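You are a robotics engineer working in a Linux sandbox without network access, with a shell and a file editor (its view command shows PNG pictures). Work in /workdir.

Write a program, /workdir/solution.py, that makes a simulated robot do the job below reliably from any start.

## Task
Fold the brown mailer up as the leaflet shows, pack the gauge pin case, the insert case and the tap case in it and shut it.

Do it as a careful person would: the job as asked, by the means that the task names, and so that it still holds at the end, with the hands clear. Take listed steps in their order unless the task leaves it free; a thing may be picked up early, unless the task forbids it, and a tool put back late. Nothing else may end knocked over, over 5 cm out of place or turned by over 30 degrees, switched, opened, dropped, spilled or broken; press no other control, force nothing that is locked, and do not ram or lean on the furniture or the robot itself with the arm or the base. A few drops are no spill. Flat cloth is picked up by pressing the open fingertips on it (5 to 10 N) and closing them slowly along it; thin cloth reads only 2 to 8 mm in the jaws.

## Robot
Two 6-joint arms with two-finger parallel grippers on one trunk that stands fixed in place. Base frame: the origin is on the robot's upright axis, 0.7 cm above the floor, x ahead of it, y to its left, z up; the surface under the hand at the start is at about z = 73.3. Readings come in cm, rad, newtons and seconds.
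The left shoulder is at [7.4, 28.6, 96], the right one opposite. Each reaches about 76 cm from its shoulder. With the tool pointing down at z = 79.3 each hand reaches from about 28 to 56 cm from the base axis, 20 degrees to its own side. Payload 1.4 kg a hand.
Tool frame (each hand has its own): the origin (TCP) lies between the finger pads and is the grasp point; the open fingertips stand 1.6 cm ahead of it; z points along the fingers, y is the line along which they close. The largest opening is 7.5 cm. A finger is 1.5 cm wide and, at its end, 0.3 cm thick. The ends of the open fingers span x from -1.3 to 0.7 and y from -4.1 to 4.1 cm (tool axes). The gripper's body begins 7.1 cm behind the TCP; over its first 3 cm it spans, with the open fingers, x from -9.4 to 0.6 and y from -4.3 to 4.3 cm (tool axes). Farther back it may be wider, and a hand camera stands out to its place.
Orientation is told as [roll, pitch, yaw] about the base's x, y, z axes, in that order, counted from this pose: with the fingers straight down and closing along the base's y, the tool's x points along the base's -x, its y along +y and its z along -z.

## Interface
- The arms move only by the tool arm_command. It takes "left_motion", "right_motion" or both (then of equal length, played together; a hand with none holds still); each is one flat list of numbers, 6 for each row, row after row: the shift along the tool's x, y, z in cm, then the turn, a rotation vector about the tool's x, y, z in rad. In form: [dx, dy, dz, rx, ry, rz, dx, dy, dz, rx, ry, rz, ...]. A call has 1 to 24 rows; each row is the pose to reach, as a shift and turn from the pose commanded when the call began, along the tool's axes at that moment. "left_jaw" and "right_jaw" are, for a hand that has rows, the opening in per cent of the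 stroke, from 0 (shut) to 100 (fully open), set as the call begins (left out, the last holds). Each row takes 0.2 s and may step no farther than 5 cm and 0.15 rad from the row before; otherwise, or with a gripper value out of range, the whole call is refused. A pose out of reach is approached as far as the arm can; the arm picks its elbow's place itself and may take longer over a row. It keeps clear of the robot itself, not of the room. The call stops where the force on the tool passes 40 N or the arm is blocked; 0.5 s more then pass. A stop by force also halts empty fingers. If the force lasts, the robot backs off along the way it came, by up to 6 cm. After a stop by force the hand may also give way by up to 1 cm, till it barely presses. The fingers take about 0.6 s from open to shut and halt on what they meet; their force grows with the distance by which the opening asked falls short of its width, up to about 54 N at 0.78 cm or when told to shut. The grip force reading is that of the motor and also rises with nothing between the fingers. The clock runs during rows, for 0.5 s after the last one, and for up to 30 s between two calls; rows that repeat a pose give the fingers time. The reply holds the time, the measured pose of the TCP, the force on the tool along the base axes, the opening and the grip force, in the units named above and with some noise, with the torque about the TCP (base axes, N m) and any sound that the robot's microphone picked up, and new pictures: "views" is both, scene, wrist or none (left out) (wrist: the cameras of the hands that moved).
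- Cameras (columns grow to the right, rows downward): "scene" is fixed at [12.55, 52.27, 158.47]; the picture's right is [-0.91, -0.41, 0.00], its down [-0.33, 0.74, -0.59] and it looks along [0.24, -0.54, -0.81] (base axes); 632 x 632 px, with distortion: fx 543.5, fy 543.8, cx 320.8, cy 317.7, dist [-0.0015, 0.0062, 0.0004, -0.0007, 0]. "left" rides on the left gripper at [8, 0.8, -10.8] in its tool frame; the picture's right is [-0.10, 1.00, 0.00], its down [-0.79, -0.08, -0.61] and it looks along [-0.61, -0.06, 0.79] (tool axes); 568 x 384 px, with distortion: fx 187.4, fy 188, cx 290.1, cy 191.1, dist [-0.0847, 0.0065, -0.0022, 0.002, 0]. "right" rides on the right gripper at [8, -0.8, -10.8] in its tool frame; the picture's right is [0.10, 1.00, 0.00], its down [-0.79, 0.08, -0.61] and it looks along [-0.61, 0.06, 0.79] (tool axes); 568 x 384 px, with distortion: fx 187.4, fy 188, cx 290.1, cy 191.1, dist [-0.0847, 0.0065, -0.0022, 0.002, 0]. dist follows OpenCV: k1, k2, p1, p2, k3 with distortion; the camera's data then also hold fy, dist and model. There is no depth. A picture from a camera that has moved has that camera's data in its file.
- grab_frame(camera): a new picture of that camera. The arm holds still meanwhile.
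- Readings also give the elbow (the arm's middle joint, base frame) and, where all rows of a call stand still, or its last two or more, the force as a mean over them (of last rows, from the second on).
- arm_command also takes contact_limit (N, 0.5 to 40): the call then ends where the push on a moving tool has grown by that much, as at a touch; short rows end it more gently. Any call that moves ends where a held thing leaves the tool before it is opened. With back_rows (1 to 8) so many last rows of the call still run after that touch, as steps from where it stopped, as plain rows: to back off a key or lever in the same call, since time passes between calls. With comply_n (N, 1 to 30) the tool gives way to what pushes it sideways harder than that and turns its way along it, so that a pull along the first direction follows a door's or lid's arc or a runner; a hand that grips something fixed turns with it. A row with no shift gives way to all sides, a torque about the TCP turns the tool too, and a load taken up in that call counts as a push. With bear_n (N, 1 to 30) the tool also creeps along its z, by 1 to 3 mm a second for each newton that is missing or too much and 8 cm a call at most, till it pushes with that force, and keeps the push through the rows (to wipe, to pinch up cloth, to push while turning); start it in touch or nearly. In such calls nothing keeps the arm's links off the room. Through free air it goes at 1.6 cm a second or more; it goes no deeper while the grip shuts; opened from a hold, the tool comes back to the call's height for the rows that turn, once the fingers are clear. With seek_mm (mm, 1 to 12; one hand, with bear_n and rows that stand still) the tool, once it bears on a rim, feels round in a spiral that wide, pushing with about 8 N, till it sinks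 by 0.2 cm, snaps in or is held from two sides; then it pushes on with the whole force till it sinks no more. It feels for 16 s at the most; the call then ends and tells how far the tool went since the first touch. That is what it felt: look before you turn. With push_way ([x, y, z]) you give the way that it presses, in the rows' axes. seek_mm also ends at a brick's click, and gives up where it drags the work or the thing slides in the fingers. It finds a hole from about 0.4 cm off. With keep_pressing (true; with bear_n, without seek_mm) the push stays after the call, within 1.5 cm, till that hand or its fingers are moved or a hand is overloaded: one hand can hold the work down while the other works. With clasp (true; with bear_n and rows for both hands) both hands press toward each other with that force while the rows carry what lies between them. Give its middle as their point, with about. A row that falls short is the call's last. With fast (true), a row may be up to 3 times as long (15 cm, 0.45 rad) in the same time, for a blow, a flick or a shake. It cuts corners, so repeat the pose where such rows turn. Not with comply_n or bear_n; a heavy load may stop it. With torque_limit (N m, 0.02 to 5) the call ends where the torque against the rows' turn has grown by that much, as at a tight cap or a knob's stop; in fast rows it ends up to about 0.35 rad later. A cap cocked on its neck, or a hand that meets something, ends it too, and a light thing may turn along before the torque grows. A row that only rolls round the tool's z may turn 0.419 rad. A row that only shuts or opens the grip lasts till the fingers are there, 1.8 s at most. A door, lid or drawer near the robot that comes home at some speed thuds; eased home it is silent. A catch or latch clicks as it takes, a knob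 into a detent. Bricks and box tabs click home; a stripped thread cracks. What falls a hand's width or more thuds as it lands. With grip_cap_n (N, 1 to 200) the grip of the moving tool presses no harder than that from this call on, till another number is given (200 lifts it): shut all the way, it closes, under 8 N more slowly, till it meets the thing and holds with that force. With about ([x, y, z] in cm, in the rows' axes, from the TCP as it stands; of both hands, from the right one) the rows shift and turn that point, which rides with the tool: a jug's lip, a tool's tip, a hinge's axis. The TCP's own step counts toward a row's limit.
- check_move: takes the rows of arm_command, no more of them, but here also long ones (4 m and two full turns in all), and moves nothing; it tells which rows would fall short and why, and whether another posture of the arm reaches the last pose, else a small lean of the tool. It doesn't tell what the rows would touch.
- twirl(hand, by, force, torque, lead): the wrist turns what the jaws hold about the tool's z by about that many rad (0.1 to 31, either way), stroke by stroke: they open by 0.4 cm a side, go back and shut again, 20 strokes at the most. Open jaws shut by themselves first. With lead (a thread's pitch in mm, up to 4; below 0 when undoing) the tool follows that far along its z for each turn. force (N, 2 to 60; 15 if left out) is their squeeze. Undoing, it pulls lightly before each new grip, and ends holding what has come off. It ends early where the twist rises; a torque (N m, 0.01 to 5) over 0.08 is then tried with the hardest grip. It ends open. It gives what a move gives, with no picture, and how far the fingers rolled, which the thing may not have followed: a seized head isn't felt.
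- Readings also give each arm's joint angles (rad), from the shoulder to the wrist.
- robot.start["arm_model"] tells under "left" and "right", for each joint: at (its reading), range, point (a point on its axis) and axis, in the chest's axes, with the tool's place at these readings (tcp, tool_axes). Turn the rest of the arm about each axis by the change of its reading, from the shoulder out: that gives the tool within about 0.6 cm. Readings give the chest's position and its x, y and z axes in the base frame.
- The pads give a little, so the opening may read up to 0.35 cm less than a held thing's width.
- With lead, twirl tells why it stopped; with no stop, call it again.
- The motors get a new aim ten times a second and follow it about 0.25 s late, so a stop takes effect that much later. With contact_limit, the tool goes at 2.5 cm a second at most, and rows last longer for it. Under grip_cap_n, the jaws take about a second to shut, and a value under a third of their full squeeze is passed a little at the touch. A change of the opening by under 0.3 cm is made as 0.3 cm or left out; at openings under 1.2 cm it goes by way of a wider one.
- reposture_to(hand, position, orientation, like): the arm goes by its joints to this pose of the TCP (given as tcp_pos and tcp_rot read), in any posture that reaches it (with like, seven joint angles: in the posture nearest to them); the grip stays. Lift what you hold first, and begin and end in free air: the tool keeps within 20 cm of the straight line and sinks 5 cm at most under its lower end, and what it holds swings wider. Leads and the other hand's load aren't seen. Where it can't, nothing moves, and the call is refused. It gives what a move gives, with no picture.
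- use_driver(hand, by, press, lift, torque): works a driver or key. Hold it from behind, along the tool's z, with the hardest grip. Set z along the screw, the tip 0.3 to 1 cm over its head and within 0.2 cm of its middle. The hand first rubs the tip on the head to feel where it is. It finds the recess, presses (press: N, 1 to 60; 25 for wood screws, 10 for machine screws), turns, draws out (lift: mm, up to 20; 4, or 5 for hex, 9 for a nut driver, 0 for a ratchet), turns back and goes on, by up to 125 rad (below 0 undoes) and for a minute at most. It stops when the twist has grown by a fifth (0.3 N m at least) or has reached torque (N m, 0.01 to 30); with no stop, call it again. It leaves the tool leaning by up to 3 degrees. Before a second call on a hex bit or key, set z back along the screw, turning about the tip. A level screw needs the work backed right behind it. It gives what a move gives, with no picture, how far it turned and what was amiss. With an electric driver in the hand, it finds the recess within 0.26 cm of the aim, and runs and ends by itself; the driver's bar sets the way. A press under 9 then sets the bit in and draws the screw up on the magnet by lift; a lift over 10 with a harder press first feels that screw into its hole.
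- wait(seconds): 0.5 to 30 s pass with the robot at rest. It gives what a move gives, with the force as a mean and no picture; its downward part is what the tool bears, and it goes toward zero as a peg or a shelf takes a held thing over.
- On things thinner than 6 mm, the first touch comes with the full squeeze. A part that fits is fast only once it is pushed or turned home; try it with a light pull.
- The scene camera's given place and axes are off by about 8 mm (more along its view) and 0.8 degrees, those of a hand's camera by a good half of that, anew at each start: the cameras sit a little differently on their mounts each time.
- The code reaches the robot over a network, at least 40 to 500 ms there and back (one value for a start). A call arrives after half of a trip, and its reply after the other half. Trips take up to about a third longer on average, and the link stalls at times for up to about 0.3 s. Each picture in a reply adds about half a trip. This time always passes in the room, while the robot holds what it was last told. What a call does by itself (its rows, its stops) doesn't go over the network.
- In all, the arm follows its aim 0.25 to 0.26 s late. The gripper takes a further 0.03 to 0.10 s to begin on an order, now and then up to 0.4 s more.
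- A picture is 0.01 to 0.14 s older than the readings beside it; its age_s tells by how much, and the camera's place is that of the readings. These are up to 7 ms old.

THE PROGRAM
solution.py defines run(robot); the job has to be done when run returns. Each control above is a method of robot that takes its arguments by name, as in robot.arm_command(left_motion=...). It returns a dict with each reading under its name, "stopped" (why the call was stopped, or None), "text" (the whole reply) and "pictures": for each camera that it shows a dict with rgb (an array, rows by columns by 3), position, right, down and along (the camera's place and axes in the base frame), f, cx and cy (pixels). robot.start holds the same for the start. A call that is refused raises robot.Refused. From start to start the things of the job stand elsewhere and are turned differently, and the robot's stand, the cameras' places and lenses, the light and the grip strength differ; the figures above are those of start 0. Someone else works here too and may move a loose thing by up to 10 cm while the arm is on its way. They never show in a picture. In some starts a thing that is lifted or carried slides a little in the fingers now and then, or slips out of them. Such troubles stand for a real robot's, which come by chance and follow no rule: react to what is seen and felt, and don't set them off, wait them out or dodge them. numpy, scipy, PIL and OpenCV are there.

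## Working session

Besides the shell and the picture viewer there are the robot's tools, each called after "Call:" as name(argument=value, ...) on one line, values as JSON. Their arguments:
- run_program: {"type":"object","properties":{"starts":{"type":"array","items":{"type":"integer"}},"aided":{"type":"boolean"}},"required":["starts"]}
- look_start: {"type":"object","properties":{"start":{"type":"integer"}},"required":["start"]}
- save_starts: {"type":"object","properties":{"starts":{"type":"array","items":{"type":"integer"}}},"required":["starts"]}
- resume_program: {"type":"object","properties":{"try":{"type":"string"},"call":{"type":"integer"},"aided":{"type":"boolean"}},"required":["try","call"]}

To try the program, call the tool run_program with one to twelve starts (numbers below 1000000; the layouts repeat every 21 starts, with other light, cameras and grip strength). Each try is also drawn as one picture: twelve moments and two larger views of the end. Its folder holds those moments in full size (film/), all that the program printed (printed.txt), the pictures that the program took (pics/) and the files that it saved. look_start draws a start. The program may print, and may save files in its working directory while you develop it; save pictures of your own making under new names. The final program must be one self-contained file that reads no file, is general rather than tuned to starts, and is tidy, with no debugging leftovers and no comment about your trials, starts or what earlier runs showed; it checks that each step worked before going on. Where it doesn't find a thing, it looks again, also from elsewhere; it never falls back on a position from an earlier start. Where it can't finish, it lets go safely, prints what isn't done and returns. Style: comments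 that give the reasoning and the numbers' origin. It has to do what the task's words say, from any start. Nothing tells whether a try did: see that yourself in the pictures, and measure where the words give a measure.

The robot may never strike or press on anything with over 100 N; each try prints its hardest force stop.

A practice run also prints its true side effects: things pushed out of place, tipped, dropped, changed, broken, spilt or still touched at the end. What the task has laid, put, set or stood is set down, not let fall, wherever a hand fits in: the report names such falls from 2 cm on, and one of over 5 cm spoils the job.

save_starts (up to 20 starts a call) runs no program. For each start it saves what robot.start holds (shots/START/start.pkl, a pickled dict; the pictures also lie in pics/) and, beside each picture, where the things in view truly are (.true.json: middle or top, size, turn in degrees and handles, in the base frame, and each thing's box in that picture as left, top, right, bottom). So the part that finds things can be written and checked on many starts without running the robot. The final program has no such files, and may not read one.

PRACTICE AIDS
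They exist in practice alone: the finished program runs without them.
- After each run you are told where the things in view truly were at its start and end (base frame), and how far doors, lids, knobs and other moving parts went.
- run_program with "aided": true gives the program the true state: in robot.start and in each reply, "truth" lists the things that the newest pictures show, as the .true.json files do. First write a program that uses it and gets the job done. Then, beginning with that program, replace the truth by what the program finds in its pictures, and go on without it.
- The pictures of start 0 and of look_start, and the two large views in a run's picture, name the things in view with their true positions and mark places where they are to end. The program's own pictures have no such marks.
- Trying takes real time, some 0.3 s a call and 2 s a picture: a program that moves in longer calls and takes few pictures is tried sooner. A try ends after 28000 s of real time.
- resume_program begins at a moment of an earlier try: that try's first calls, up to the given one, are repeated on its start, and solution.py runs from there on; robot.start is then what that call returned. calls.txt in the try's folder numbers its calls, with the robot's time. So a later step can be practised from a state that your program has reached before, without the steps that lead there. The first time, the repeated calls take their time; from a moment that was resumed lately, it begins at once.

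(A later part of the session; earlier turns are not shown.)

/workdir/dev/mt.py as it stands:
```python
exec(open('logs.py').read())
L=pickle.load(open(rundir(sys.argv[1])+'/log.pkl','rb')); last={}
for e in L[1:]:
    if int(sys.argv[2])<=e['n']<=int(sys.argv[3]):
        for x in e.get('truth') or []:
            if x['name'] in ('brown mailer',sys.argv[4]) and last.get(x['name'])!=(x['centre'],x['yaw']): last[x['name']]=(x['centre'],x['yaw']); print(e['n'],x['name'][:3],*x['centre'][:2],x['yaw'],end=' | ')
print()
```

Call:
run_program(starts=[124,130,131,132], aided=true)

```text
start 124: the program ran to its end; ended at 1884 s after 1013 calls; force stops 0; side effects: none; picture: runs/067_start124/film.png
truly, at the start (base frame, cm): brown mailer middle [54.4, 13.4, 74.1], turned 79.0 degrees; gauge pin case middle [74.8, -13.5, 74.8], turned 152.0 degrees; brown mailer inside top [54.1, 13.5, 74.3], turned 79.0 degrees; insert case middle [68.8, 40.6, 74.8], turned -118.0 degrees; tap case middle [49.3, -22.0, 74.8], turned 66.0 degrees; brown mailer tuck flap middle [30.7, 18.1, 74.1], turned to -0.0 degrees (shut 90.0, open 0.0); brown mailer lid middle [38.3, 16.6, 74.1], turned to -0.0 degrees (shut 90.0, open 0.0); brown mailer right lid wing middle [40.3, 27.2, 74.1], turned to 0.0 degrees (shut 90.0, open 0.0); brown mailer back wall middle [46.3, 15.0, 74.1], turned to -0.0 degrees (shut 90.0, open 0.0); brown mailer left lid wing middle [36.2, 6.0, 74.1], turned to 0.0 degrees (shut 90.0, open 0.0); brown mailer right back ear middle [48.7, 26.6, 74.1], turned to 0.0 degrees (shut 90.0, open 0.0); brown mailer left back ear middle [44.1, 3.3, 74.1], turned to 0.0 degrees (shut 90.0, open 0.0); brown mailer right outer wall middle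 [56.9, 25.9, 74.1], turned to -0.0 degrees (shut 90.0, open 0.0); brown mailer right wall top middle [57.5, 29.1, 74.1], turned to 0.0 degrees (shut 90.0, open 0.0); brown mailer right inner wall middle [58.2, 32.2, 74.1], turned to 0.0 degrees (shut 90.0, open 0.0); brown mailer left outer wall middle [52.0, 0.9, 74.1], turned to -0.0 degrees (shut 90.0, open 0.0)
truly, at the end (base frame, cm): brown mailer right wall top middle [39.7, -12.7, 79.9], turned to 84.7 degrees (shut 90.0, open 0.0); brown mailer right lid wing middle [40.5, -12.3, 77.6], turned to 90.7 degrees (shut 90.0, open 0.0); brown mailer right outer wall middle [39.4, -12.9, 77.0], turned to 89.5 degrees (shut 90.0, open 0.0); brown mailer right inner wall middle [40.0, -12.5, 77.1], turned to 94.5 degrees (shut 90.0, open 0.0); brown mailer lid middle [48.0, -8.0, 79.7], turned to 91.4 degrees (shut 90.0, open 0.0); brown mailer back wall middle [50.6, -12.6, 77.0], turned to 91.1 degrees (shut 90.0, open 0.0); brown mailer tuck flap middle [45.4, -3.5, 76.9], turned to 88.1 degrees (shut 90.0, open 0.0); brown mailer front wall middle [45.3, -3.3, 77.0], turned to 89.3 degrees (shut 90.0, open 0.0); brown mailer left wall top middle [56.2, -3.3, 79.9], turned to 86.6 degrees (shut 90.0, open 0.0); brown mailer left lid wing middle [55.5, -3.8, 77.6], turned to 92.9 degrees (shut 90.0, open 0.0); brown mailer left inner wall middle [55.9, -3.5, 77.1], turned to 92.7 degrees (shut 90.0, open 0.0); brown mailer left outer wall middle [56.5, -3.1, 77.0], turned to 89.5 degrees (shut 90.0, open 0.0)
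truly, parts that move: brown mailer tuck flap turns from 90 (shut) to 0 (open) degrees: -0 at the start, -15.2 to 120.1 on the way, 88.1 at the end; brown mailer lid turns from 90 (shut) to 0 (open) degrees: -0 at the start, -34.9 to 91.4 on the way, 91.4 at the end; brown mailer right lid wing turns from 90 (shut) to 0 (open) degrees: 0 at the start, -16.5 to 157.7 on the way, 90.7 at the end; brown mailer back wall turns from 90 (shut) to 0 (open) degrees: -0 at the start, -0.3 to 147.8 on the way, 91.1 at the end; brown mailer left lid wing turns from 90 (shut) to 0 (open) degrees: 0 at the start, 0 to 157.3 on the way, 92.9 at the end; brown mailer right back ear turns from 90 (shut) to 0 (open) degrees: 0 at the start, -26.8 to 151.4 on the way, 89.5 at the end; brown mailer left back ear turns from 90 (shut) to 0 (open) degrees: 0 at the start, -27.8 to 154.3 on the way, 89.5 at the end; brown mailer right outer wall turns from 90 (shut) to 0 (open) degrees: -0 at the start, -0 to 90.4 on the way, 89.5 at the end

start 130: the program ran to its end; ended at 2243 s after 1298 calls; force stops 0; side effects: none; picture: runs/067_start130/film.png
truly, at the start (base frame, cm): brown mailer middle [27.7, -5.7, 73.2], turned -96.0 degrees; gauge pin case middle [47.8, -45.3, 73.9], turned 22.0 degrees; brown mailer inside top [28.1, -5.8, 73.4], turned -96.0 degrees; insert case middle [49.3, 24.4, 73.9], turned -136.0 degrees; tap case middle [29.8, -37.5, 73.9], turned -122.0 degrees; brown mailer left outer wall middle [29.1, 7.0, 73.2], turned to -0.0 degrees (shut 90.0, open 0.0); brown mailer left wall top middle [29.5, 10.2, 73.2], turned to 0.0 degrees (shut 90.0, open 0.0); brown mailer left front ear middle [20.9, 7.0, 73.2], turned to -0.0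 degrees (shut 90.0, open 0.0); brown mailer left back ear middle [37.2, 5.2, 73.2], turned to 0.0 degrees (shut 90.0, open 0.0); brown mailer left inner wall middle [29.8, 13.3, 73.2], turned to 0.0 degrees (shut 90.0, open 0.0); brown mailer front wall middle [19.5, -4.8, 73.2], turned to -0.0 degrees (shut 90.0, open 0.0); brown mailer back wall middle [36.0, -6.6, 73.2], turned to -0.0 degrees (shut 90.0, open 0.0); brown mailer right inner wall middle [25.7, -24.8, 73.2], turned to 0.0 degrees (shut 90.0, open 0.0); brown mailer right wall top middle [26.0, -21.6, 73.2], turned to 0.0 degrees (shut 90.0, open 0.0); brown mailer right back ear middle [34.6, -18.4, 73.2], turned to 0.0 degrees (shut 90.0, open 0.0); brown mailer left lid wing middle [45.3, 3.2, 73.2], turned to 0.0 degrees (shut 90.0, open 0.0)
truly, at the end (base frame, cm): brown mailer middle [33.2, 18.7, 73.2], turned -71.0 degrees; insert case middle [35.1, 21.2, 74.2], turned 109.0 degrees; tap case middle [29.9, 19.7, 74.2], turned -68.0 degrees; brown mailer left lid wing middle [31.0, 26.9, 82.5], turned to 94.6 degrees (shut 90.0, open 0.0); brown mailer left wall top middle [30.0, 27.6, 79.0], turned to 87.6 degrees (shut 90.0, open 0.0); brown mailer left outer wall middle [29.9, 27.9, 76.1], turned to 89.5 degrees (shut 90.0, open 0.0); brown mailer left inner wall middle [30.1, 27.3, 76.2], turned to 91.7 degrees (shut 90.0, open 0.0); brown mailer lid middle [35.6, 19.5, 83.5], turned to 30.0 degrees (shut 90.0, open 0.0); brown mailer tuck flap middle [30.8, 17.8, 87.1], turned to 78.1 degrees (shut 90.0, open 0.0); brown mailer back wall middle [38.2, 20.4, 76.1], turned to 91.2 degrees (shut 90.0, open 0.0); brown mailer front wall middle [28.1, 16.9, 76.1], turned to 90.6 degrees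 (shut 90.0, open 0.0); brown mailer right lid wing middle [36.7, 10.8, 82.5], turned to 94.3 degrees (shut 90.0, open 0.0)
truly, parts that move: brown mailer left outer wall turns from 90 (shut) to 0 (open) degrees: -0 at the start, -0 to 90.5 on the way, 89.5 at the end; brown mailer left wall top turns from 90 (shut) to 0 (open) degrees: 0 at the start, -0.1 to 99.3 on the way, 87.6 at the end; brown mailer left front ear turns from 90 (shut) to 0 (open) degrees: -0 at the start, -46.2 to 147 on the way, 89.5 at the end; brown mailer left back ear turns from 90 (shut) to 0 (open) degrees: 0 at the start, -32.9 to 147.8 on the way, 89.5 at the end; brown mailer left inner wall turns from 90 (shut) to 0 (open) degrees: 0 at the start, 0 to 93.1 on the way, 91.7 at the end; brown mailer front wall turns from 90 (shut) to 0 (open) degrees: -0 at the start, -0 to 152.8 on the way, 90.6 at the end; brown mailer back wall turns from 90 (shut) to 0 (open) degrees: -0 at the start, -0 to 149.2 on the way, 91.2 at the end; brown mailer right inner wall turns from 90 (shut) to 0 (open) degrees: 0 at the start, 0 to 93 on the way, 87.6 at the end

start 131: the program ran to its end; ended at 2034 s after 972 calls; force stops 0; side effects: none; picture: runs/067_start131/film.png
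truly, at the start (base frame, cm): brown mailer middle [47.5, 2.4, 74.9], turned -146.0 degrees; gauge pin case middle [48.7, -32.6, 75.6], turned 121.0 degrees; brown mailer inside top [47.7, 2.1, 75.1], turned -146.0 degrees; insert case middle [50.2, 22.6, 75.6], turned 164.0 degrees; tap case middle [43.9, -23.4, 75.6], turned 12.0 degrees; brown mailer right inner wall middle [31.7, -8.4, 74.9], turned to 0.0 degrees (shut 90.0, open 0.0); brown mailer right wall top middle [34.3, -6.6, 74.9], turned to 0.0 degrees (shut 90.0, open 0.0); brown mailer right front ear middle [33.1, 2.5, 74.9], turned to -0.0 degrees (shut 90.0, open 0.0); brown mailer right outer wall middle [37.0, -4.8, 74.9], turned to -0.0 degrees (shut 90.0, open 0.0); brown mailer right back ear middle [42.4, -11.0, 74.9], turned to 0.0 degrees (shut 90.0, open 0.0); brown mailer right lid wing middle [47.9, -17.3, 74.9], turned to 0.0 degrees (shut 90.0, open 0.0); brown mailer front wall middle [42.8, 9.3, 74.9], turned to 0.0 degrees (shut 90.0, open 0.0); brown mailer back wall middle [52.2, -4.4, 74.9], turned to -0.0 degrees (shut 90.0, open 0.0); brown mailer lid middle [56.8, -11.1, 74.9], turned to -0.0 degrees (shut 90.0, open 0.0); brown mailer left front ear middle [52.7, 15.9, 74.9], turned to -0.0 degrees (shut 90.0, open 0.0); brown mailer tuck flap middle [61.2, -17.5, 74.9], turned to -0.0 degrees (shut 90.0, open 0.0)
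truly, at the end (base frame, cm): brown mailer right wall top middle [39.5, -15.4, 80.8], turned to 86.6 degrees (shut 90.0, open 0.0); brown mailer right lid wing middle [40.2, -15.0, 78.4], turned to 90.2 degrees (shut 90.0, open 0.0); brown mailer right outer wall middle [39.2, -15.6, 77.9], turned to 89.5 degrees (shut 90.0, open 0.0); brown mailer lid middle [47.6, -10.5, 80.5], turned to 91.5 degrees (shut 90.0, open 0.0); brown mailer back wall middle [50.4, -15.0, 77.9], turned to 91.1 degrees (shut 90.0, open 0.0); brown mailer front wall middle [44.7, -5.8, 77.8], turned to 89.4 degrees (shut 90.0, open 0.0); brown mailer left wall top middle [55.7, -5.4, 80.8], turned to 86.3 degrees (shut 90.0, open 0.0); brown mailer left inner wall middle [55.4, -5.6, 77.9], turned to 93.0 degrees (shut 90.0, open 0.0); brown mailer left outer wall middle [56.0, -5.3, 77.9], turned to 89.5 degrees (shut 90.0, open 0.0)
truly, parts that move: brown mailer right inner wall turns from 90 (shut) to 0 (open) degrees: 0 at the start, 0 to 95.6 on the way, 92.6 at the end; brown mailer right wall top turns from 90 (shut) to 0 (open) degrees: 0 at the start, 0 to 99.1 on the way, 86.6 at the end; brown mailer right front ear turns from 90 (shut) to 0 (open) degrees: -0 at the start, -47.5 to 155.5 on the way, 89.5 at the end; brown mailer right outer wall turns from 90 (shut) to 0 (open) degrees: -0 at the start, -0 to 90.5 on the way, 89.5 at the end; brown mailer right back ear turns from 90 (shut) to 0 (open) degrees: 0 at the start, -26.5 to 155.9 on the way, 89.5 at the end; brown mailer right lid wing turns from 90 (shut) to 0 (open) degrees: 0 at the start, -20.8 to 155.7 on the way, 90.2 at the end; brown mailer front wall turns from 90 (shut) to 0 (open) degrees: 0 at the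 start, 0 to 153.2 on the way, 89.4 at the end; brown mailer back wall turns from 90 (shut) to 0 (open) degrees: -0 at the start, -0 to 147.8 on the way, 91.1 at the end

start 132: the program ran to its end; ended at 2095 s after 1183 calls; force stops 1, the hardest at 40 N; side effects: none; picture: runs/067_start132/film.png
truly, at the start (base frame, cm): brown mailer middle [28.6, 14.2, 75.1], turned -76.0 degrees; gauge pin case middle [37.1, -14.2, 75.8], turned 75.0 degrees; brown mailer inside top [28.9, 14.3, 75.2], turned -76.0 degrees; insert case middle [23.7, 50.6, 75.7], turned -129.0 degrees; tap case middle [50.4, -22.9, 75.7], turned 50.0 degrees; brown mailer left back ear middle [33.6, 27.7, 75.1], turned to 0.0 degrees (shut 90.0, open 0.0); brown mailer left outer wall middle [25.4, 26.6, 75.1], turned to -0.0 degrees (shut 90.0, open 0.0); brown mailer left wall top middle [24.7, 29.7, 75.1], turned to 0.0 degrees (shut 90.0, open 0.0); brown mailer left inner wall middle [23.9, 32.8, 75.1], turned to 0.0 degrees (shut 90.0, open 0.0); brown mailer back wall middle [36.6, 16.3, 75.1], turned to -0.0 degrees (shut 90.0, open 0.0); brown mailer left lid wing middle [41.9, 28.7, 75.1], turned to 0.0 degrees (shut 90.0, open 0.0); brown mailer left front ear middle [17.7, 23.7, 75.1], turned to -0.0 degrees (shut 90.0, open 0.0); brown mailer lid middle [44.5, 18.2, 75.1], turned to -0.0 degrees (shut 90.0, open 0.0); brown mailer front wall middle [20.5, 12.2, 75.1], turned to 0.0 degrees (shut 90.0, open 0.0); brown mailer tuck flap middle [52.0, 20.1, 75.1], turned to -0.0 degrees (shut 90.0, open 0.0); brown mailer right back ear middle [39.4, 4.7, 75.1], turned to 0.0 degrees (shut 90.0, open 0.0)
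truly, at the end (base frame, cm): brown mailer left wall top middle [31.6, 15.4, 80.9], turned to 85.9 degrees (shut 90.0, open 0.0); brown mailer left lid wing middle [32.2, 14.8, 78.5], turned to 90.0 degrees (shut 90.0, open 0.0); brown mailer lid middle [37.6, 8.0, 80.7], turned to 91.5 degrees (shut 90.0, open 0.0); brown mailer left inner wall middle [31.8, 15.1, 78.1], turned to 93.4 degrees (shut 90.0, open 0.0); brown mailer left outer wall middle [31.4, 15.7, 78.0], turned to 89.5 degrees (shut 90.0, open 0.0); brown mailer back wall middle [41.7, 11.4, 78.0], turned to 91.1 degrees (shut 90.0, open 0.0); brown mailer front wall middle [33.4, 4.6, 78.0], turned to 89.4 degrees (shut 90.0, open 0.0); brown mailer right wall top middle [43.6, 0.6, 80.9], turned to 87.9 degrees (shut 90.0, open 0.0); brown mailer right inner wall middle [43.3, 0.9, 78.1], turned to 91.4 degrees (shut 90.0, open 0.0); brown mailer right outer wall middle [43.8, 0.4, 78.0], turned to 89.5 degrees (shut 90.0, open 0.0); leaflet middle [77.4, 14.5, 88.2], turned -85.0 degrees
truly, parts that move: brown mailer left back ear turns from 90 (shut) to 0 (open) degrees: 0 at the start, -13.2 to 149 on the way, 89.5 at the end; brown mailer left outer wall turns from 90 (shut) to 0 (open) degrees: -0 at the start, -0 to 90.5 on the way, 89.5 at the end; brown mailer left wall top turns from 90 (shut) to 0 (open) degrees: 0 at the start, 0 to 99.2 on the way, 85.9 at the end; brown mailer left inner wall turns from 90 (shut) to 0 (open) degrees: 0 at the start, 0 to 96.3 on the way, 93.4 at the end; brown mailer back wall turns from 90 (shut) to 0 (open) degrees: -0 at the start, -1.8 to 147.9 on the way, 91.1 at the end; brown mailer left lid wing turns from 90 (shut) to 0 (open) degrees: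 0 at the start, 0 to 155.7 on the way, 90 at the end; brown mailer left front ear turns from 90 (shut) to 0 (open) degrees: -0 at the start, -41.2 to 149.2 on the way, 89.5 at the end; brown mailer lid turns from 90 (shut) to 0 (open) degrees: -0 at the start, -39.9 to 91.5 on the way, 91.5 at the end
```

```bash
cd /workdir; for r in 124 131 132 130; do echo "#### $r"; awk '/MARK.*lock the right/{f=1} f' runs/067_start$r/out.txt | grep "^  in \|^  pick\|^  shove\|TROUBLE\|^[a-z]\|GAVE\|^  lid\|nudge" | cut -c1-170; done
```

```text
#### 124
  pick gauge pin case right {'slant': 40, 'flip': 3.141592653589793, 'tilt': 0, 'room': 2.6}
  in 561  gau [5.8 0.1] 90 ([5.9 0.1] 89) ins [-35.3  28.6] -31 tap [48.8  4.9] 68
  pick insert case left {'slant': 38, 'flip': 3.141592653589793, 'tilt': 13, 'room': 1.2}
  in 622  gau [5.9 0.2] 90 ([5.8 0.2] 90) ins [-3.8  2. ] 2 ([-3.6  2.2] -0) tap [ 40.1 -20.1] 43
  pick insert case left {'slant': 10, 'flip': 3.141592653589793, 'tilt': -13, 'room': 0.7}
  in 664  gau [5.8 0.1] 89 ([5.8 0.2] 91) ins [-2.4  2.3] -1 ([-2.4  2.4] -3) tap [ 40.3 -20.2] 43
  pick tap case right {'slant': 25, 'flip': 3.141592653589793, 'tilt': 0, 'room': 2.6}
pack the tap case: the right hand has missed the tap case
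TROUBLE 13 ['carry_out', 'pack', 'pack', 'pick_up']
  pick tap case right {'slant': 38, 'flip': 3.141592653589793, 'tilt': 0, 'room': 2.6}
  in 731  gau [5.8 0.2] 90 ([5.8 0.2] 92) ins [-2.4  2.3] -1 ([-2.4  2.4] -2) tap [-2.1 -2.4] 0 ([-2.  -2.4] 1)
  pick gauge pin case left {'slant': 33, 'flip': 3.141592653589793, 'tilt': 13, 'room': 0.7}
  in 775  gau [5.6 0.8] 97 ([5.6 0.9] 99) ins [-2.  2.] -3 ([-1.9  2.1] -3) tap [-2.1 -2.4] 0 ([-2.  -2.3] 1)
  in 959  gau [5.7 0.9] 97 ([5.8 0.9] 97) ins [-1.9  2. ] -3 ([-1.9  2.1] -3) tap [-2.  -2.3] 0 ([-2.  -2.3] 1)
  shove gauge pin case right {'spot': array([5.81, 0.89, 1.85]), 'lean': 15, 'camera': (1, 0, 0)}
  in 983  gau [5.3 0.6] 93 ([5.5 0.8] 89) ins [-2.1  2. ] -3 ([-2.2  2.1] -3) tap [-2.  -2.3] 0 ([-2.  -2.3] 1)
  lid right {'lean': 20, 'camera': 1, 'firm': 3.5}
#### 131
  pick gauge pin case right {'slant': 33, 'flip': 3.141592653589793, 'tilt': 0, 'room': 2.6}
  in 526  gau [5.8 0.4] 90 ([5.9 0.4] 91) ins [-44.6  11.1] 108 tap [44.8  0. ] 66
  pick insert case left {'slant': 10, 'flip': 3.141592653589793, 'tilt': 0, 'room': 2.6}
  in 593  gau [5.8 0.4] 91 ([5.8 0.4] 91) ins [-4.1  2. ] 0 ([-3.9  2.1] -2) tap [ 41.4 -16.7] 48
  pick insert case left {'slant': 10, 'flip': 3.141592653589793, 'tilt': -13, 'room': 0.7}
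  in 638  gau [5.9 0.4] 90 ([5.8 0.4] 91) ins [-1.5  2.3] 0 ([-1.6  2.2] -1) tap [ 41.5 -16.7] 48
  pick tap case right {'slant': 25, 'flip': 3.141592653589793, 'tilt': 0, 'room': 2.6}
  in 695  gau [5.8 0.4] 90 ([5.8 0.4] 90) ins [-1.6  2.3] 0 ([-1.4  2.3] -1) tap [-3.5 -2.2] 1 ([-3.4 -2.2] -1)
  pick tap case right {'slant': 25, 'flip': 3.141592653589793, 'tilt': 0, 'room': 0.7}
  in 740  gau [5.9 0.4] 90 ([5.8 0.4] 91) ins [-1.5  2.4] -1 ([-1.5  2.3] -1) tap [-1.6 -2.4] 0 ([-1.6 -2.5] 1)
  in 921  gau [5.9 0.4] 90 ([6.  0.5] 97) ins [-1.4  2.3] 0 ([-1.4  2.4] -0) tap [-1.5 -2.5] 1 ([-1.6 -2.4] 1)
  shove gauge pin case right {'spot': array([5.99, 0.53, 1.85]), 'lean': 15, 'camera': (1, 0, 0)}
  in 943  gau [5.5 0.4] 90 ([5.4 0.4] 91) ins [-1.7  2.3] 0 ([-1.8  2.3] -1) tap [-1.9 -2.5] 1 ([-2.  -2.4] -0)
  lid right {'lean': 20, 'camera': 1, 'firm': 3.5}
#### 132
  pick gauge pin case right {'slant': 33, 'flip': 3.141592653589793, 'tilt': 0, 'room': 2.6}
  in 624  gau [6.  0.3] 90 ([6.  0.3] 90) ins [-51.4 -17.7] -40 tap [44.7  6.2] 24
  pick gauge pin case left {'slant': 33, 'flip': 3.141592653589793, 'tilt': 13, 'room': 0.7}
  in 671  gau [5.4 1.1] 92 ([5.4 1.1] 92) ins [-51.4 -17.7] -40 tap [44.7  6.2] 24
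  pick insert case left {'slant': 0, 'flip': 3.141592653589793, 'tilt': -13, 'room': 1.2}
  pick insert case left {'slant': 10, 'flip': 0, 'tilt': 0, 'room': 2.6}
  in 750  gau [5.5 1.1] 91 ([5.5 1.1] 91) ins [-3.5  2.1] 0 ([-3.5  2. ] 1) tap [45.2 -7.6] 6
  pick insert case left {'slant': 10, 'flip': 3.141592653589793, 'tilt': -13, 'room': 0.7}
  in 802  gau [5.4 1.1] 91 ([5.6 1.1] 91) ins [-2.   2.4] 0 ([-1.9  2.3] 1) tap [45.6 -6.5] 8
  pick tap case right {'slant': 25, 'flip': 3.141592653589793, 'tilt': 0, 'room': 2.6}
  in 857  gau [5.4 1. ] 91 ([5.6 1. ] 90) ins [-2.   2.4] 0 ([-2.   2.6] -1) tap [-3.4 -1.9] -1 ([-3.2 -1.9] -1)
  pick tap case right {'slant': 25, 'flip': 3.141592653589793, 'tilt': 0, 'room': 0.7}
  in 905  gau [5.9 1. ] 96 ([5.9 1.2] 93) ins [-2.   2.4] 0 ([-1.9  2.6] -1) tap [-1.4 -2.3] 0 ([-1.2 -2.3] 1)
  pick gauge pin case left {'slant': 40, 'flip': 3.141592653589793, 'tilt': 13, 'room': 0.7}
  in 947  gau [5.9 1.1] 93 ([5.9 1.4] 92) ins [-2.3  2.5] 0 ([-2.2  2.8] -1) tap [-1.8 -2.5] -1 ([-1.7 -2.4] -2)
  pick gauge pin case left {'slant': 40, 'flip': 3.141592653589793, 'tilt': 13, 'room': 0.7}
  in 993  gau [5.7 1. ] 90 ([5.7 1.3] 90) ins [-2.3  2.5] -1 ([-2.3  2.8] -1) tap [-1.9 -2.8] -4 ([-1.8 -2.8] -4)
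  in 1154  gau [5.7 1. ] 91 ([5.7 1.3] 90) ins [-2.3  2.5] 0 ([-2.3  2.7] 3) tap [-1.8 -2.8] -3 ([-1.8 -2.8] -4)
  lid left {'lean': 20, 'camera': -1, 'firm': 3.5}
#### 130
  pick gauge pin case right {'slant': 33, 'flip': 3.141592653589793, 'tilt': 0, 'room': 2.6}
pack the gauge pin case: the right hand has missed the gauge pin case
TROUBLE 13 ['carry_out', 'pack', 'pack', 'pick_up']
  pick gauge pin case right {'slant': 33, 'flip': 3.141592653589793, 'tilt': 0, 'room': 2.6}
  in 577  gau [4.9 0. ] 91 ([5.  0.1] 91) ins [-47.9   5.2] 112 tap [ 42.2 -10. ] 107
  pick insert case left {'slant': 10, 'flip': 3.141592653589793, 'tilt': 0, 'room': 2.6}
  in 633  gau [4.9 0.1] 92 ([5. 0.] 92) ins [-3.9  2.2] -1 ([-3.7  2.4] -5) tap [ 34.6 -24.9] 86
  pick insert case left {'slant': 10, 'flip': 3.141592653589793, 'tilt': -13, 'room': 0.7}
  in 677  gau [5.5 0.2] 86 ([5.6 0.1] 89) ins [-1.6  2.4] -1 ([-1.5  2.4] -1) tap [ 34.7 -24.9] 86
  pick tap case right {'slant': 10, 'flip': 3.141592653589793, 'tilt': 0, 'room': 2.6}
  in 733  gau [5.5 0.1] 86 ([5.5 0.2] 89) ins [-1.5  2.3] -1 ([-1.5  2.3] -3) tap [-3.2 -2.4] -1 ([-3.1 -2.4] 0)
  pick tap case right {'slant': 10, 'flip': 3.141592653589793, 'tilt': 0, 'room': 0.7}
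  in 780  gau [6.  0.1] 91 ([6.4 0.3] 92) ins [-1.5  2.3] -1 ([-1.6  2.3] 1) tap [-1.7 -2.6] 0 ([-1.5 -2.5] 2)
  pick gauge pin case left {'slant': 33, 'flip': 3.141592653589793, 'tilt': 13, 'room': 0.7}
pack the gauge pin case: the left hand has missed the gauge pin case
TROUBLE 13 ['carry_out', 'pack', 'pack', 'pick_up']
  in 961  gau [7.5 1.5] 90 ([9.4 2.2] 88) ins [-4.1  3.1] 1 ([-3.9  3.5] -1) tap [-1.6 -3.3] 2 ([-1.5 -3.2] 1)
  shove insert case left {'spot': array([-3.91,  3.55,  1.75]), 'lean': 30, 'camera': (-1, 0, 0)}
  in 987  gau [7.5 1.5] 90 ([9.7 2. ] 83) ins [-2.1  2.5] 0 ([-1.8  2.8] -1) tap [-1.6 -3.3] 2 ([-1.5 -3.2] 3)
  shove tap case right {'spot': array([-1.48, -3.23,  1.75]), 'lean': 15, 'camera': (1, 0, 0)}
  in 1007  gau [7.5 1.5] 90 ([9.8 2. ] 82) ins [-2.1  2.5] 0 ([-1.8  2.8] -1) tap [-2.3 -2.8] 3 ([-2.2 -2.6] 1)
  shove gauge pin case right {'spot': array([9.77, 2.01, 1.85]), 'lean': 30, 'camera': (-1, 0, 0)}
  in 1047  gau [7.6 1.6] 90 ([9.5 2.3] 92) ins [-2.1  2.6] 0 ([-1.8  3. ] -1) tap [-2.3 -2.7] 3 ([-2.2 -2.6] 3)
  shove gauge pin case right {'spot': array([9.49, 2.28, 1.85]), 'lean': 30, 'camera': (-1, 0, 0)}
  lid left {'lean': 20, 'camera': -1, 'firm': 3.5}
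shut the lid: the mailer is not where it was
TROUBLE 12 ['carry_out', 'shut_lid', 'tuck_in', 'approach']
  in 1123  gau [7.7 1.4] 90 ([9.6 1.8] 90) ins [-2.   2.6] -1 ([-1.8  2.7] -1) tap [-2.3 -2.7] 2 ([-2.2 -2.7] 2)
  shove gauge pin case left {'spot': array([9.59, 1.76, 1.85]), 'lean': 30, 'camera': (-1, 0, 0)}
  in 1174  gau [8.1 1.4] 91 ins [-1.7  2.5] 0 ([-1.7  2.7] -1) tap [-2.1 -2.8] 3 ([-2.1 -2.8] 2)
  nudge {'side': 'left', 'slant': 35, 'camera': -1}
  nudge {'side': 'right', 'slant': 35, 'camera': -1}
  lid left {'lean': 20, 'camera': -1, 'firm': 4.0}
shut the lid: the gauge pin case is nowhere to be seen
TROUBLE 10 ['carry_out', 'find_cases', 'seek_case']
shut the lid: the left hand cannot reach [36. 19. 96.]
TROUBLE 13 ['carry_out', 'clear_hands', 'stand_by', 'travel']
shut the lid: the left hand cannot reach [36. 19. 96.]
TROUBLE 13 ['carry_out', 'clear_hands', 'stand_by', 'travel']
shut the lid: the left hand cannot reach [36. 19. 96.]
TROUBLE 13 ['carry_out', 'clear_hands', 'stand_by', 'travel']
shut the lid: the left hand cannot reach [36. 19. 96.]
TROUBLE 13 ['carry_out', 'clear_hands', 'stand_by', 'travel']
shut the lid: the left hand cannot reach [36. 19. 96.]
TROUBLE 13 ['carry_out', 'clear_hands', 'stand_by', 'travel']
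GAVE UP shut the lid
```

```bash
cd /workdir; awk '/MARK.*fold the tuck/{f=1} f' runs/067_start130/out.txt | cut -c1-240 | head -70
```

```text
== MARK 951 fold the tuck flap t 1687.3 cpu 69
  inspect right {'height': 25, 'roll': 0}
  in 961  gau [7.5 1.5] 90 ([9.4 2.2] 88) ins [-4.1  3.1] 1 ([-3.9  3.5] -1) tap [-1.6 -3.3] 2 ([-1.5 -3.2] 1)
  shove insert case left {'spot': array([-3.91,  3.55,  1.75]), 'lean': 30, 'camera': (-1, 0, 0)}
    979 l pull 5.799999999999999 at [-1.9  2.4  2. ] err [ 2.  -1.1  0.2] [-2. -4. -1.] F [-3.  1.  6.] T [15. 24. -0.] w 0.0
  inspect right {'height': 25, 'roll': 0}
  in 987  gau [7.5 1.5] 90 ([9.7 2. ] 83) ins [-2.1  2.5] 0 ([-1.8  2.8] -1) tap [-1.6 -3.3] 2 ([-1.5 -3.2] 3)
  shove tap case right {'spot': array([-1.48, -3.23,  1.75]), 'lean': 15, 'camera': (1, 0, 0)}
    1000 r pull 4.199999999999999 at [-2.7 -2.1  2. ] err [-1.2  1.1  0.2] [2. 3. 1.] F [ 2. -4.  1.] T [-6. -8. -3.] w 0.0
  inspect right {'height': 25, 'roll': 0}
  in 1007  gau [7.5 1.5] 90 ([9.8 2. ] 82) ins [-2.1  2.5] 0 ([-1.8  2.8] -1) tap [-2.3 -2.8] 3 ([-2.2 -2.6] 1)
  shove gauge pin case right {'spot': array([9.77, 2.01, 1.85]), 'lean': 30, 'camera': (-1, 0, 0)}
    1040 r pull 11.399999999999999 at [5.1 4.1 5.6] err [-4.6  2.1  3.7] [7. 8. 7.] F [ 6.  1. 14.] T [ 31. -14.  -6.] w 0.0
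  inspect right {'height': 25, 'roll': 0}
  in 1047  gau [7.6 1.6] 90 ([9.5 2.3] 92) ins [-2.1  2.6] 0 ([-1.8  3. ] -1) tap [-2.3 -2.7] 3 ([-2.2 -2.6] 3)
  shove gauge pin case right {'spot': array([9.49, 2.28, 1.85]), 'lean': 30, 'camera': (-1, 0, 0)}
    1086 r pull 13.399999999999999 at [4.6 3.9 5.4] err [-4.9  1.6  3.5] [6. 8. 8.] F [ 6.  0. 15.] T [ 33. -24. -14.] w 0.0
  lid left {'lean': 20, 'camera': -1, 'firm': 3.5}
shut the lid: the mailer is not where it was
TROUBLE 12 ['carry_out', 'shut_lid', 'tuck_in', 'approach']
  >> 1098 recovered 0.73 [32.1 14.7 73.1] -32 | 32.4 13.6 73.2 -35.0 0 FW=90/89 BW=89/90 LID=-5/-8 TF=68/69 RFE=90/90? RBE=89/90? ROW=88/90 RWT=86/90 RIW=95/90? RLW=91/91 LFE=85/90? LBE=87/90? LOW=89/90 LWT=86/88 LIW=94/92 LLW=90/92
  carry left {'lift': 1.5, 'slant': 75, 'along': 4, 'camera': -1} [ 38.  16. -30.] goal [ 38.  16. -30.]
    1110 l carried at [ 8.3 -1.4  3.3] err [-0.3 -0.4 -0.1] [-1.  1. -0.] F [-0. -1.  2.] T [ 5. -5.  3.] w 0.26
  >> 1116 carried 0.73 [37.7 15.5 73.1] -30 | 38.1 14.1 73.2 -32.0 0 FW=90/90 BW=89/90 LID=-6/-8 TF=68/69 RFE=90/90 RBE=89/90? ROW=88/90 RWT=86/90 RIW=95/90 RLW=91/91 LFE=85/90 LBE=87/90? LOW=89/90? LWT=85/88 LIW=94/92 LLW=90/92?
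  inspect right {'height': 25, 'roll': 180}
  in 1123  gau [7.7 1.4] 90 ([9.6 1.8] 90) ins [-2.   2.6] -1 ([-1.8  2.7] -1) tap [-2.3 -2.7] 2 ([-2.2 -2.7] 2)
  shove gauge pin case left {'spot': array([9.59, 1.76, 1.85]), 'lean': 30, 'camera': (-1, 0, 0)}
    1165 l pull 13.799999999999997 at [6.3 1.6 5.4] err [-3.3 -0.1  3.5] [ 3.  9. -3.] F [ 4. -1. 21.] T [ 6. -4. -8.] w 0.0
  inspect right {'height': 25, 'roll': 180}
  in 1174  gau [8.1 1.4] 91 ins [-1.7  2.5] 0 ([-1.7  2.7] -1) tap [-2.1 -2.8] 3 ([-2.1 -2.8] 2)
  carry left {'lift': 1.5, 'slant': 75, 'along': 4, 'camera': -1} [ 38.  20. -50.] goal [ 38.  20. -50.]
    1189 l carried at [ 2.7 -3.9  3.3] err [-0.3 -0.2 -0.1] [-1.  0.  0.] F [-1. -1.  3.] T [ 2. -7.  9.] w 0.26
  >> 1195 carried 0.80 [37.6 19.9 73.1] -49 | 38.2 18.5 73.2 -52.0 0 FW=90/90 BW=89/90 LID=-6/-8 TF=68/69 RFE=90/90 RBE=89/90? ROW=88/90 RWT=86/92 RIW=95/88 RLW=91/91 LFE=85/90? LBE=87/90? LOW=89/90? LWT=85/88 LIW=95/92 LLW=91/92?
  nudge {'side': 'left', 'slant': 35, 'camera': -1}
  carry left {'lift': 1.5, 'slant': 75, 'along': -4, 'camera': -1} [ 36.    20.   -70.01] goal [ 36.    20.   -70.01]
    1223 l carried at [-7.1 -4.9  3.5] err [-0.3 -0.3  0.1] [-1.  1.  1.] F [0. 0. 4.] T [-12. -14.   8.] w 0.26
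  >> 1229 carried 0.81 [35.7 20.1 73.1] -69 | 36.3 18.8 73.2 -72.0 0 FW=90/91 BW=89/90 LID=-6/-8 TF=69/69 RFE=90/90 RBE=89/90? ROW=88/90? RWT=86/92 RIW=95/88 RLW=91/91 LFE=85/90? LBE=87/90? LOW=89/90 LWT=85/88 LIW=95/92? LLW=92/95
  nudge {'side': 'right', 'slant': 35, 'camera': -1}
  lid left {'lean': 20, 'camera': -1, 'firm': 4.0}
    1256 l  at [-0.   6.7 18.1] err [ 0.  -0.1  0.2] [ 0. -0. -0.] F [2. 2. 2.] T [-6.  7.  5.] w 5.95
    1257 l  at [ 0.1  3.7 16.9] err [ 0.2 -0.3  0.1] [-0. -1. -0.] F [2. 7. 2.] T [-5.  5. -5.] w 5.66
    1258 l  at [-0.1  1.1 15.2] err [-0.  -0.6 -0. ] [-1. -0.  0.] F [1. 2. 1.] T [-5. -6. -8.] w 5.34
    1259 l  at [-0.1 -0.2 13.5] err [-0.  -0.2  0.2] [-0. -0.  0.] F [2. 4. 4.] T [-14.   4.  -8.] w 5.06
    1260 l  at [-0.1 -0.1 12.5] err [-0.   0.1  0.1] [ 1. -0.  0.] F [-0.  0.  5.] T [-13.   7.  -4.] w 4.48
    1261 l  at [-0.1 -1.5 10.8] err [-0.  -0.3  0.1] [-0. -0. -0.] F [2. 4. 4.] T [-12.   7. -11.] w 3.74
    1262 l  at [ 0.6 -1.7  8.3] err [0.6 1.  1.6] [ 4. -3.  1.] F [-1. -1. 10.] T [ 9.  6. -3.] w 3.78
    1263 l  at [ 0.5 -1.4  8.3] err [0.6 1.8 1.7] [ 5. -2.  1.] F [0. 1. 3.] T [31.  1.  0.] w 4.26
    1264 l  at [ 0.6 -1.5  8.2] err [0.6 2.4 1.6] [ 6. -1.  1.] F [-4. -3. 10.] T [35.  4. 13.] w 4.93
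    1265 l  at [ 0.7 -1.4  8.2] err [0.8 2.9 1.4] [ 7. -1.  0.] F [-2. -1. 11.] T [28. 16. 16.] w 5.73
    1266 l  at [ 0.7 -1.5  7.8] err [0.7 3.4 1.2] [ 8. -1. -0.] F [-2. -3. 13.] T [50. 12. 18.] w 6.88
  >> 1273 0.80 [32.6 19.8 73.1] -68 | 33.2 18.7 73.2 -71.0 0 FW=90/91 BW=89/91 LID=35/30 TF=66/78 RFE=90/90 RBE=89/90? ROW=88/90 RWT=86/92 RIW=95/88 RLW=90/94 LFE=85/90? LBE=87/90? LOW=89/90? LWT=85/88 LIW=95/92 LLW=93/95
== MARK 1273 shut the lid t 2201.6 cpu 84
shut the lid: the gauge pin case is nowhere to be seen
TROUBLE 10 ['carry_out', 'find_cases', 'seek_case']
shut the lid: the left hand cannot reach [36. 19. 96.]
TROUBLE 13 ['carry_out', 'clear_hands', 'stand_by', 'travel']
shut the lid: the left hand cannot reach [36. 19. 96.]
TROUBLE 13 ['carry_out', 'clear_hands', 'stand_by', 'travel']
shut the lid: the left hand cannot reach [36. 19. 96.]
TROUBLE 13 ['carry_out', 'clear_hands', 'stand_by', 'travel']
shut the lid: the left hand cannot reach [36. 19. 96.]
TROUBLE 13 ['carry_out', 'clear_hands', 'stand_by', 'travel']
shut the lid: the left hand cannot reach [36. 19. 96.]
TROUBLE 13 ['carry_out', 'clear_hands', 'stand_by', 'travel']
GAVE UP shut the lid
  File "solution.py", line 2548, in clear_hands
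    stand_by(cell, side)
  File "solution.py", line 1418, in stand_by
    cell.travel(side, pose)
  File "solution.py", line 1003, in travel
```

```bash
cd /workdir; cat src/z_run.py; sed -n 72,175p src/d_survey.py
```

```text
def run(robot):
    cell, steps = Cell(robot), list(job())
    while steps and carry_out(cell, steps[0]):
        steps.pop(0)
    undone = list(dict.fromkeys(step.what for step in steps))
    try:
        clear_hands(cell)
    except Trouble as trouble:
        undone.append(f"take the hands clear ({trouble})")
    print("Not done: " + "; ".join(undone) if undone else "The mailer is packed and shut.")


# Each case's size, and how much a pixel has its colour (about 1): green, orange and purple.
Kind = namedtuple("Kind", "size tint")
CASES = {"gauge pin case": Kind(vec(7.4, 4.4, 1.7), lambda view: (np.minimum(view.yellow, 0) - view.red) / 0.32),
         "insert case": Kind(vec(9.8, 4.0, 1.6), lambda view: (view.red + np.minimum(view.yellow, 0)) / 0.3),
         "tap case": Kind(vec(10.4, 2.6, 1.6), lambda view: (np.minimum(view.red, 0) - view.yellow) / 0.4)}
Case = namedtuple("Case", "p yaw")   # p is the middle of its underside
# How much each pixel looks like the case or its label, is open to view, and looks like another case.
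Sighting = namedtuple("Sighting", "view paint open_to others")


def case_beads(name, case):
    length, width, height = CASES[name].size
    local = np.vstack([beads((0.9 - length / 2, y, height / 2), (length / 2 - 0.9, y, height / 2), 6, 1.0)
                       for y in (0.9 - width / 2, width / 2 - 0.9)])
    return np.c_[case.p + local[:, :3] @ turn(case.yaw * UP).T, local[:, 3]]


def in_box(mailer, point):
    return (abs((point - mailer.p) @ mailer.R)[:2] < (HALF_WIDTH, HALF_DEPTH)).all()


def note_case(cell, name, case):
    """Remembers where a case lies; if that is in the mailer, also in the floor's axes."""
    mailer = cell.mailer
    cell.cases[name], cell.obstacles[name] = case, case_beads(name, case)
    cell.inside.pop(name, None)
    if in_box(mailer, case.p):
        cell.inside[name] = Case((case.p - mailer.p) @ mailer.R, case.yaw - mailer.place[2])


def sighting(cell, view, name, level):
    """What a view shows of a case whose top is at the given level."""
    cell.tracker.aim(view)
    card, hidden = mailer_masks(cell.mailer, view, level)
    tints = {other: kind.tint(view) for other, kind in CASES.items()}
    # Card is a little red too, and more so in deep shade. Over the mailer only what is redder counts.
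    shade = np.clip((4.1 - view.light) / 0.5, 0, 1.5)
    tints["insert case"] -= cv2.resize(card, view.light.shape[::-1]) * (0.9 + shade)
    paints = {other: np.float32(np.clip(tint, 0, 1) * (view.light > 2.6)) for other, tint in tints.items()}
    paint = paints.pop(name)
    rims = cv2.findContours(np.uint8(paint > 0.5), cv2.RETR_EXTERNAL, cv2.CHAIN_APPROX_SIMPLE)[0]
    within = cv2.fillPoly(0 * paint, [cv2.convexHull(rim) for rim in rims], 0.9)
    label = cv2.erode(within, np.ones((3, 3))) * (view.light > 4.3)
    return Sighting(view, np.maximum(paint, label), view.clear * (1 - hidden), np.maximum(*paints.values()))


def fit_case(name, sightings, near, known):
    """The best fit of a case's outline within 4 cm of a spot, and how much of the outline was found.
    What the pictures leave open is settled by where the case was known to be."""
    length, width, height = CASES[name].size
    ticks = [(vec(t * length, s * width / 2, 0), vec(0, s, 0)) for t in np.linspace(-0.45, 0.45, 10) for s in (-1, 1)]
    ticks += [(vec(s * length / 2, t * width, 0), vec(s, 0, 0)) for t in np.linspace(-0.3, 0.3, 5) for s in (-1, 1)]
    rng = np.random.default_rng(0)
    tries = near * [1, 1, 0] + rng.uniform(-1, 1, (2500, 3)) * (4, 4, np.pi / 2)
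    for gap in (1.0, 0.6, 0.4, 0.3):
        R, middle = turn(tries[:, 2:] * UP), tries * [1, 1, 0] + near * UP
        point, outward = (np.array(part) @ R.transpose(0, 2, 1) for part in zip(*ticks))
        point += middle[:, None]
        score, weight = -0.25 * np.minimum(norm(middle - known), 4), 8.0
        for view, paint, open_to, others in sightings:
            # The outline runs along the foot of the sides that face the camera, else along their top.
            # Another case can hide only the foot. A view counts less where a pixel covers over 6 mm.
            facing = dot(outward, view.p - point)[..., None] > 0
            edge = point + height * UP * ~facing
            inner, outer = view.project(edge + 0.25 * (facing * UP - outward)), view.project(edge + gap * outward)
            seen = sample(view.clear, inner / GRID) * sample(open_to, outer / GRID)
            seen *= (1 - facing[..., 0] * sample(others, outer)) * min(0.6 / view.footprint(near), 1)
            score += (seen * (sample(paint, inner) - sample(paint, outer))).sum(-1)
            weight += seen.sum(-1)
        order = np.argsort(-score)[:12]
        best, match = tries[order], (score / weight)[order[0]]
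        tries = np.r_[best, np.repeat(best, 30, 0) + rng.normal(0, gap / 3, (360, 3)) * [1, 1, 0.2]]
    return Case(vec(*best[0, :2], near[2]), best[0, 2]), match


def find_case(cell, views, name):
    """Looks for a case where it was, and where its colour shows most. False if it isn't seen well."""
    height = CASES[name].size[2]
    sightings = {view: sighting(cell, view, name, cell.bench.z + height) for view in views}
    plan = from_above(cell.tracker, views, lambda view: cv2.blur(sightings[view].paint ** 2, (5, 5)), height / 2)
    plan = cv2.GaussianBlur(plan * cell.free, (0, 0), 2.0)
    peaks = (plan == cv2.dilate(plan, np.ones((7, 7)))) & (plan >= 0.15 * plan.max())
    spots = [vec(*spot, cell.bench.z) for spot in PLAN[peaks][np.argsort(-plan[peaks])[:3]]]
    known = vec(*cell.cases[name].p[:2], cell.bench.z) if name in cell.cases else spots[0]
    fits = [fit_case(name, sightings.values(), spot + 2 * HALF_CARD * in_box(cell.mailer, spot) * UP, known)
            for spot in [known] + [spot for spot in spots if norm(spot - known) > 2]]
    case, match = max(fits, key=lambda fit: fit[1])
    cell.cmatch = match #dbg
    if match > 0.2:
        note_case(cell, name, case)
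    return match > 0.2


def survey(cell):
    """Finds the flat blank, and uses it as a chart to measure the errors of arms and cameras."""
    tracker = cell.tracker
    tracker.begin()
    for side in sorted(SIDE, key=lambda side: -SIDE[side] * cell.pose(side).p[1]):
        cell.travel(side, Pose(*chain(side, PARKED)[:2]), STROKE)
    rounds = [cell.views()]
    tracker.grey = {view.name: view.grey for view in rounds[0]}
    for z, x, tip in (((0, -0.3, -1), (0, 1, 0), (38, 12, 12)), ((0.7, -0.4, -1), (0, 1, 0), (34, 12, 14)),
```

```bash
cd /workdir/dev; grep -n "gripped\|missed" ../runs/067_start130/out.txt | cut -c1-200; python3 mt.py 67_130 780 961 'gauge pin case' | awk 'NR<14 || NR%6==0' | cut -c1-160
```

```text
15:    33 r gripped 15.5 at [31.2  4.6  0.1] err [-0.1 -0.3 -0.2] [0. 0. 0.] F [-2. -2.  2.] T [ 6. -2. -1.] w 2.56
46:    146 l gripped 15.7 at [-25.4 -12.1   0.2] err [ 0.   0.1 -0.1] [ 0. -0. -0.] F [-1.  1.  2.] T [-8.  0.  1.] w 3.97
111:    535 r gripped 41.0 at [41.1  6.9  0.7] err [-0.   0.2  0.2] [0. 0. 0.] F [-1. -0.  2.] T [-9. -0.  2.] w 0.0
112:pack the gauge pin case: the right hand has missed the gauge pin case
118:    550 r gripped 15.8 at [41.1 14.9  0.8] err [-0.   0.1  0.4] [1. 0. 0.] F [-0. -1.  2.] T [-6. -4. -9.] w 4.38
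130:    609 l gripped 15.8 at [-44.6  21.9   0.1] err [-0.1  0.2 -0.1] [ 0.  0. -0.] F [-1. -4.  2.] T [ 1. -7.  3.] w 3.97
140:    650 l gripped 16.3 at [-4.3  2.3  1.1] err [ 0.2 -0.   0.1] [-0. -1.  0.] F [-0. -1.  3.] T [5. 7. 4.] w 4.13
152:    707 r gripped 16.3 at [38.9 17.2  0.2] err [-0.  0. -0.] [ 0.  0. -0.] F [-0. -2.  3.] T [ 1. -4.  2.] w 2.56
162:    748 r gripped 16.0 at [-3.8 -2.4  0.9] err [-0.5  0.4  0.4] [1. 1. 0.] F [ 3. -1.  4.] T [3. 7. 2.] w 2.56
171:    793 l gripped 40.9 at [5.3 1.7 1.6] err [-0.7  0.8  0.4] [2. 0. 1.] F [ 0. -0.  3.] T [ 6. -3. -3.] w 0.0
172:pack the gauge pin case: the left hand has missed the gauge pin case
780 bro 42.9 -5.1 -131.0 | 780 gau 39.0 -9.7 -40.0 | 793 bro 42.6 -5.7 -132.0 | 793 gau 38.4 -11.1 -42.0 | 794 bro 41.0 -5.6 -129.0 | 794 gau 37.5 -12.4 -38.0 |
```

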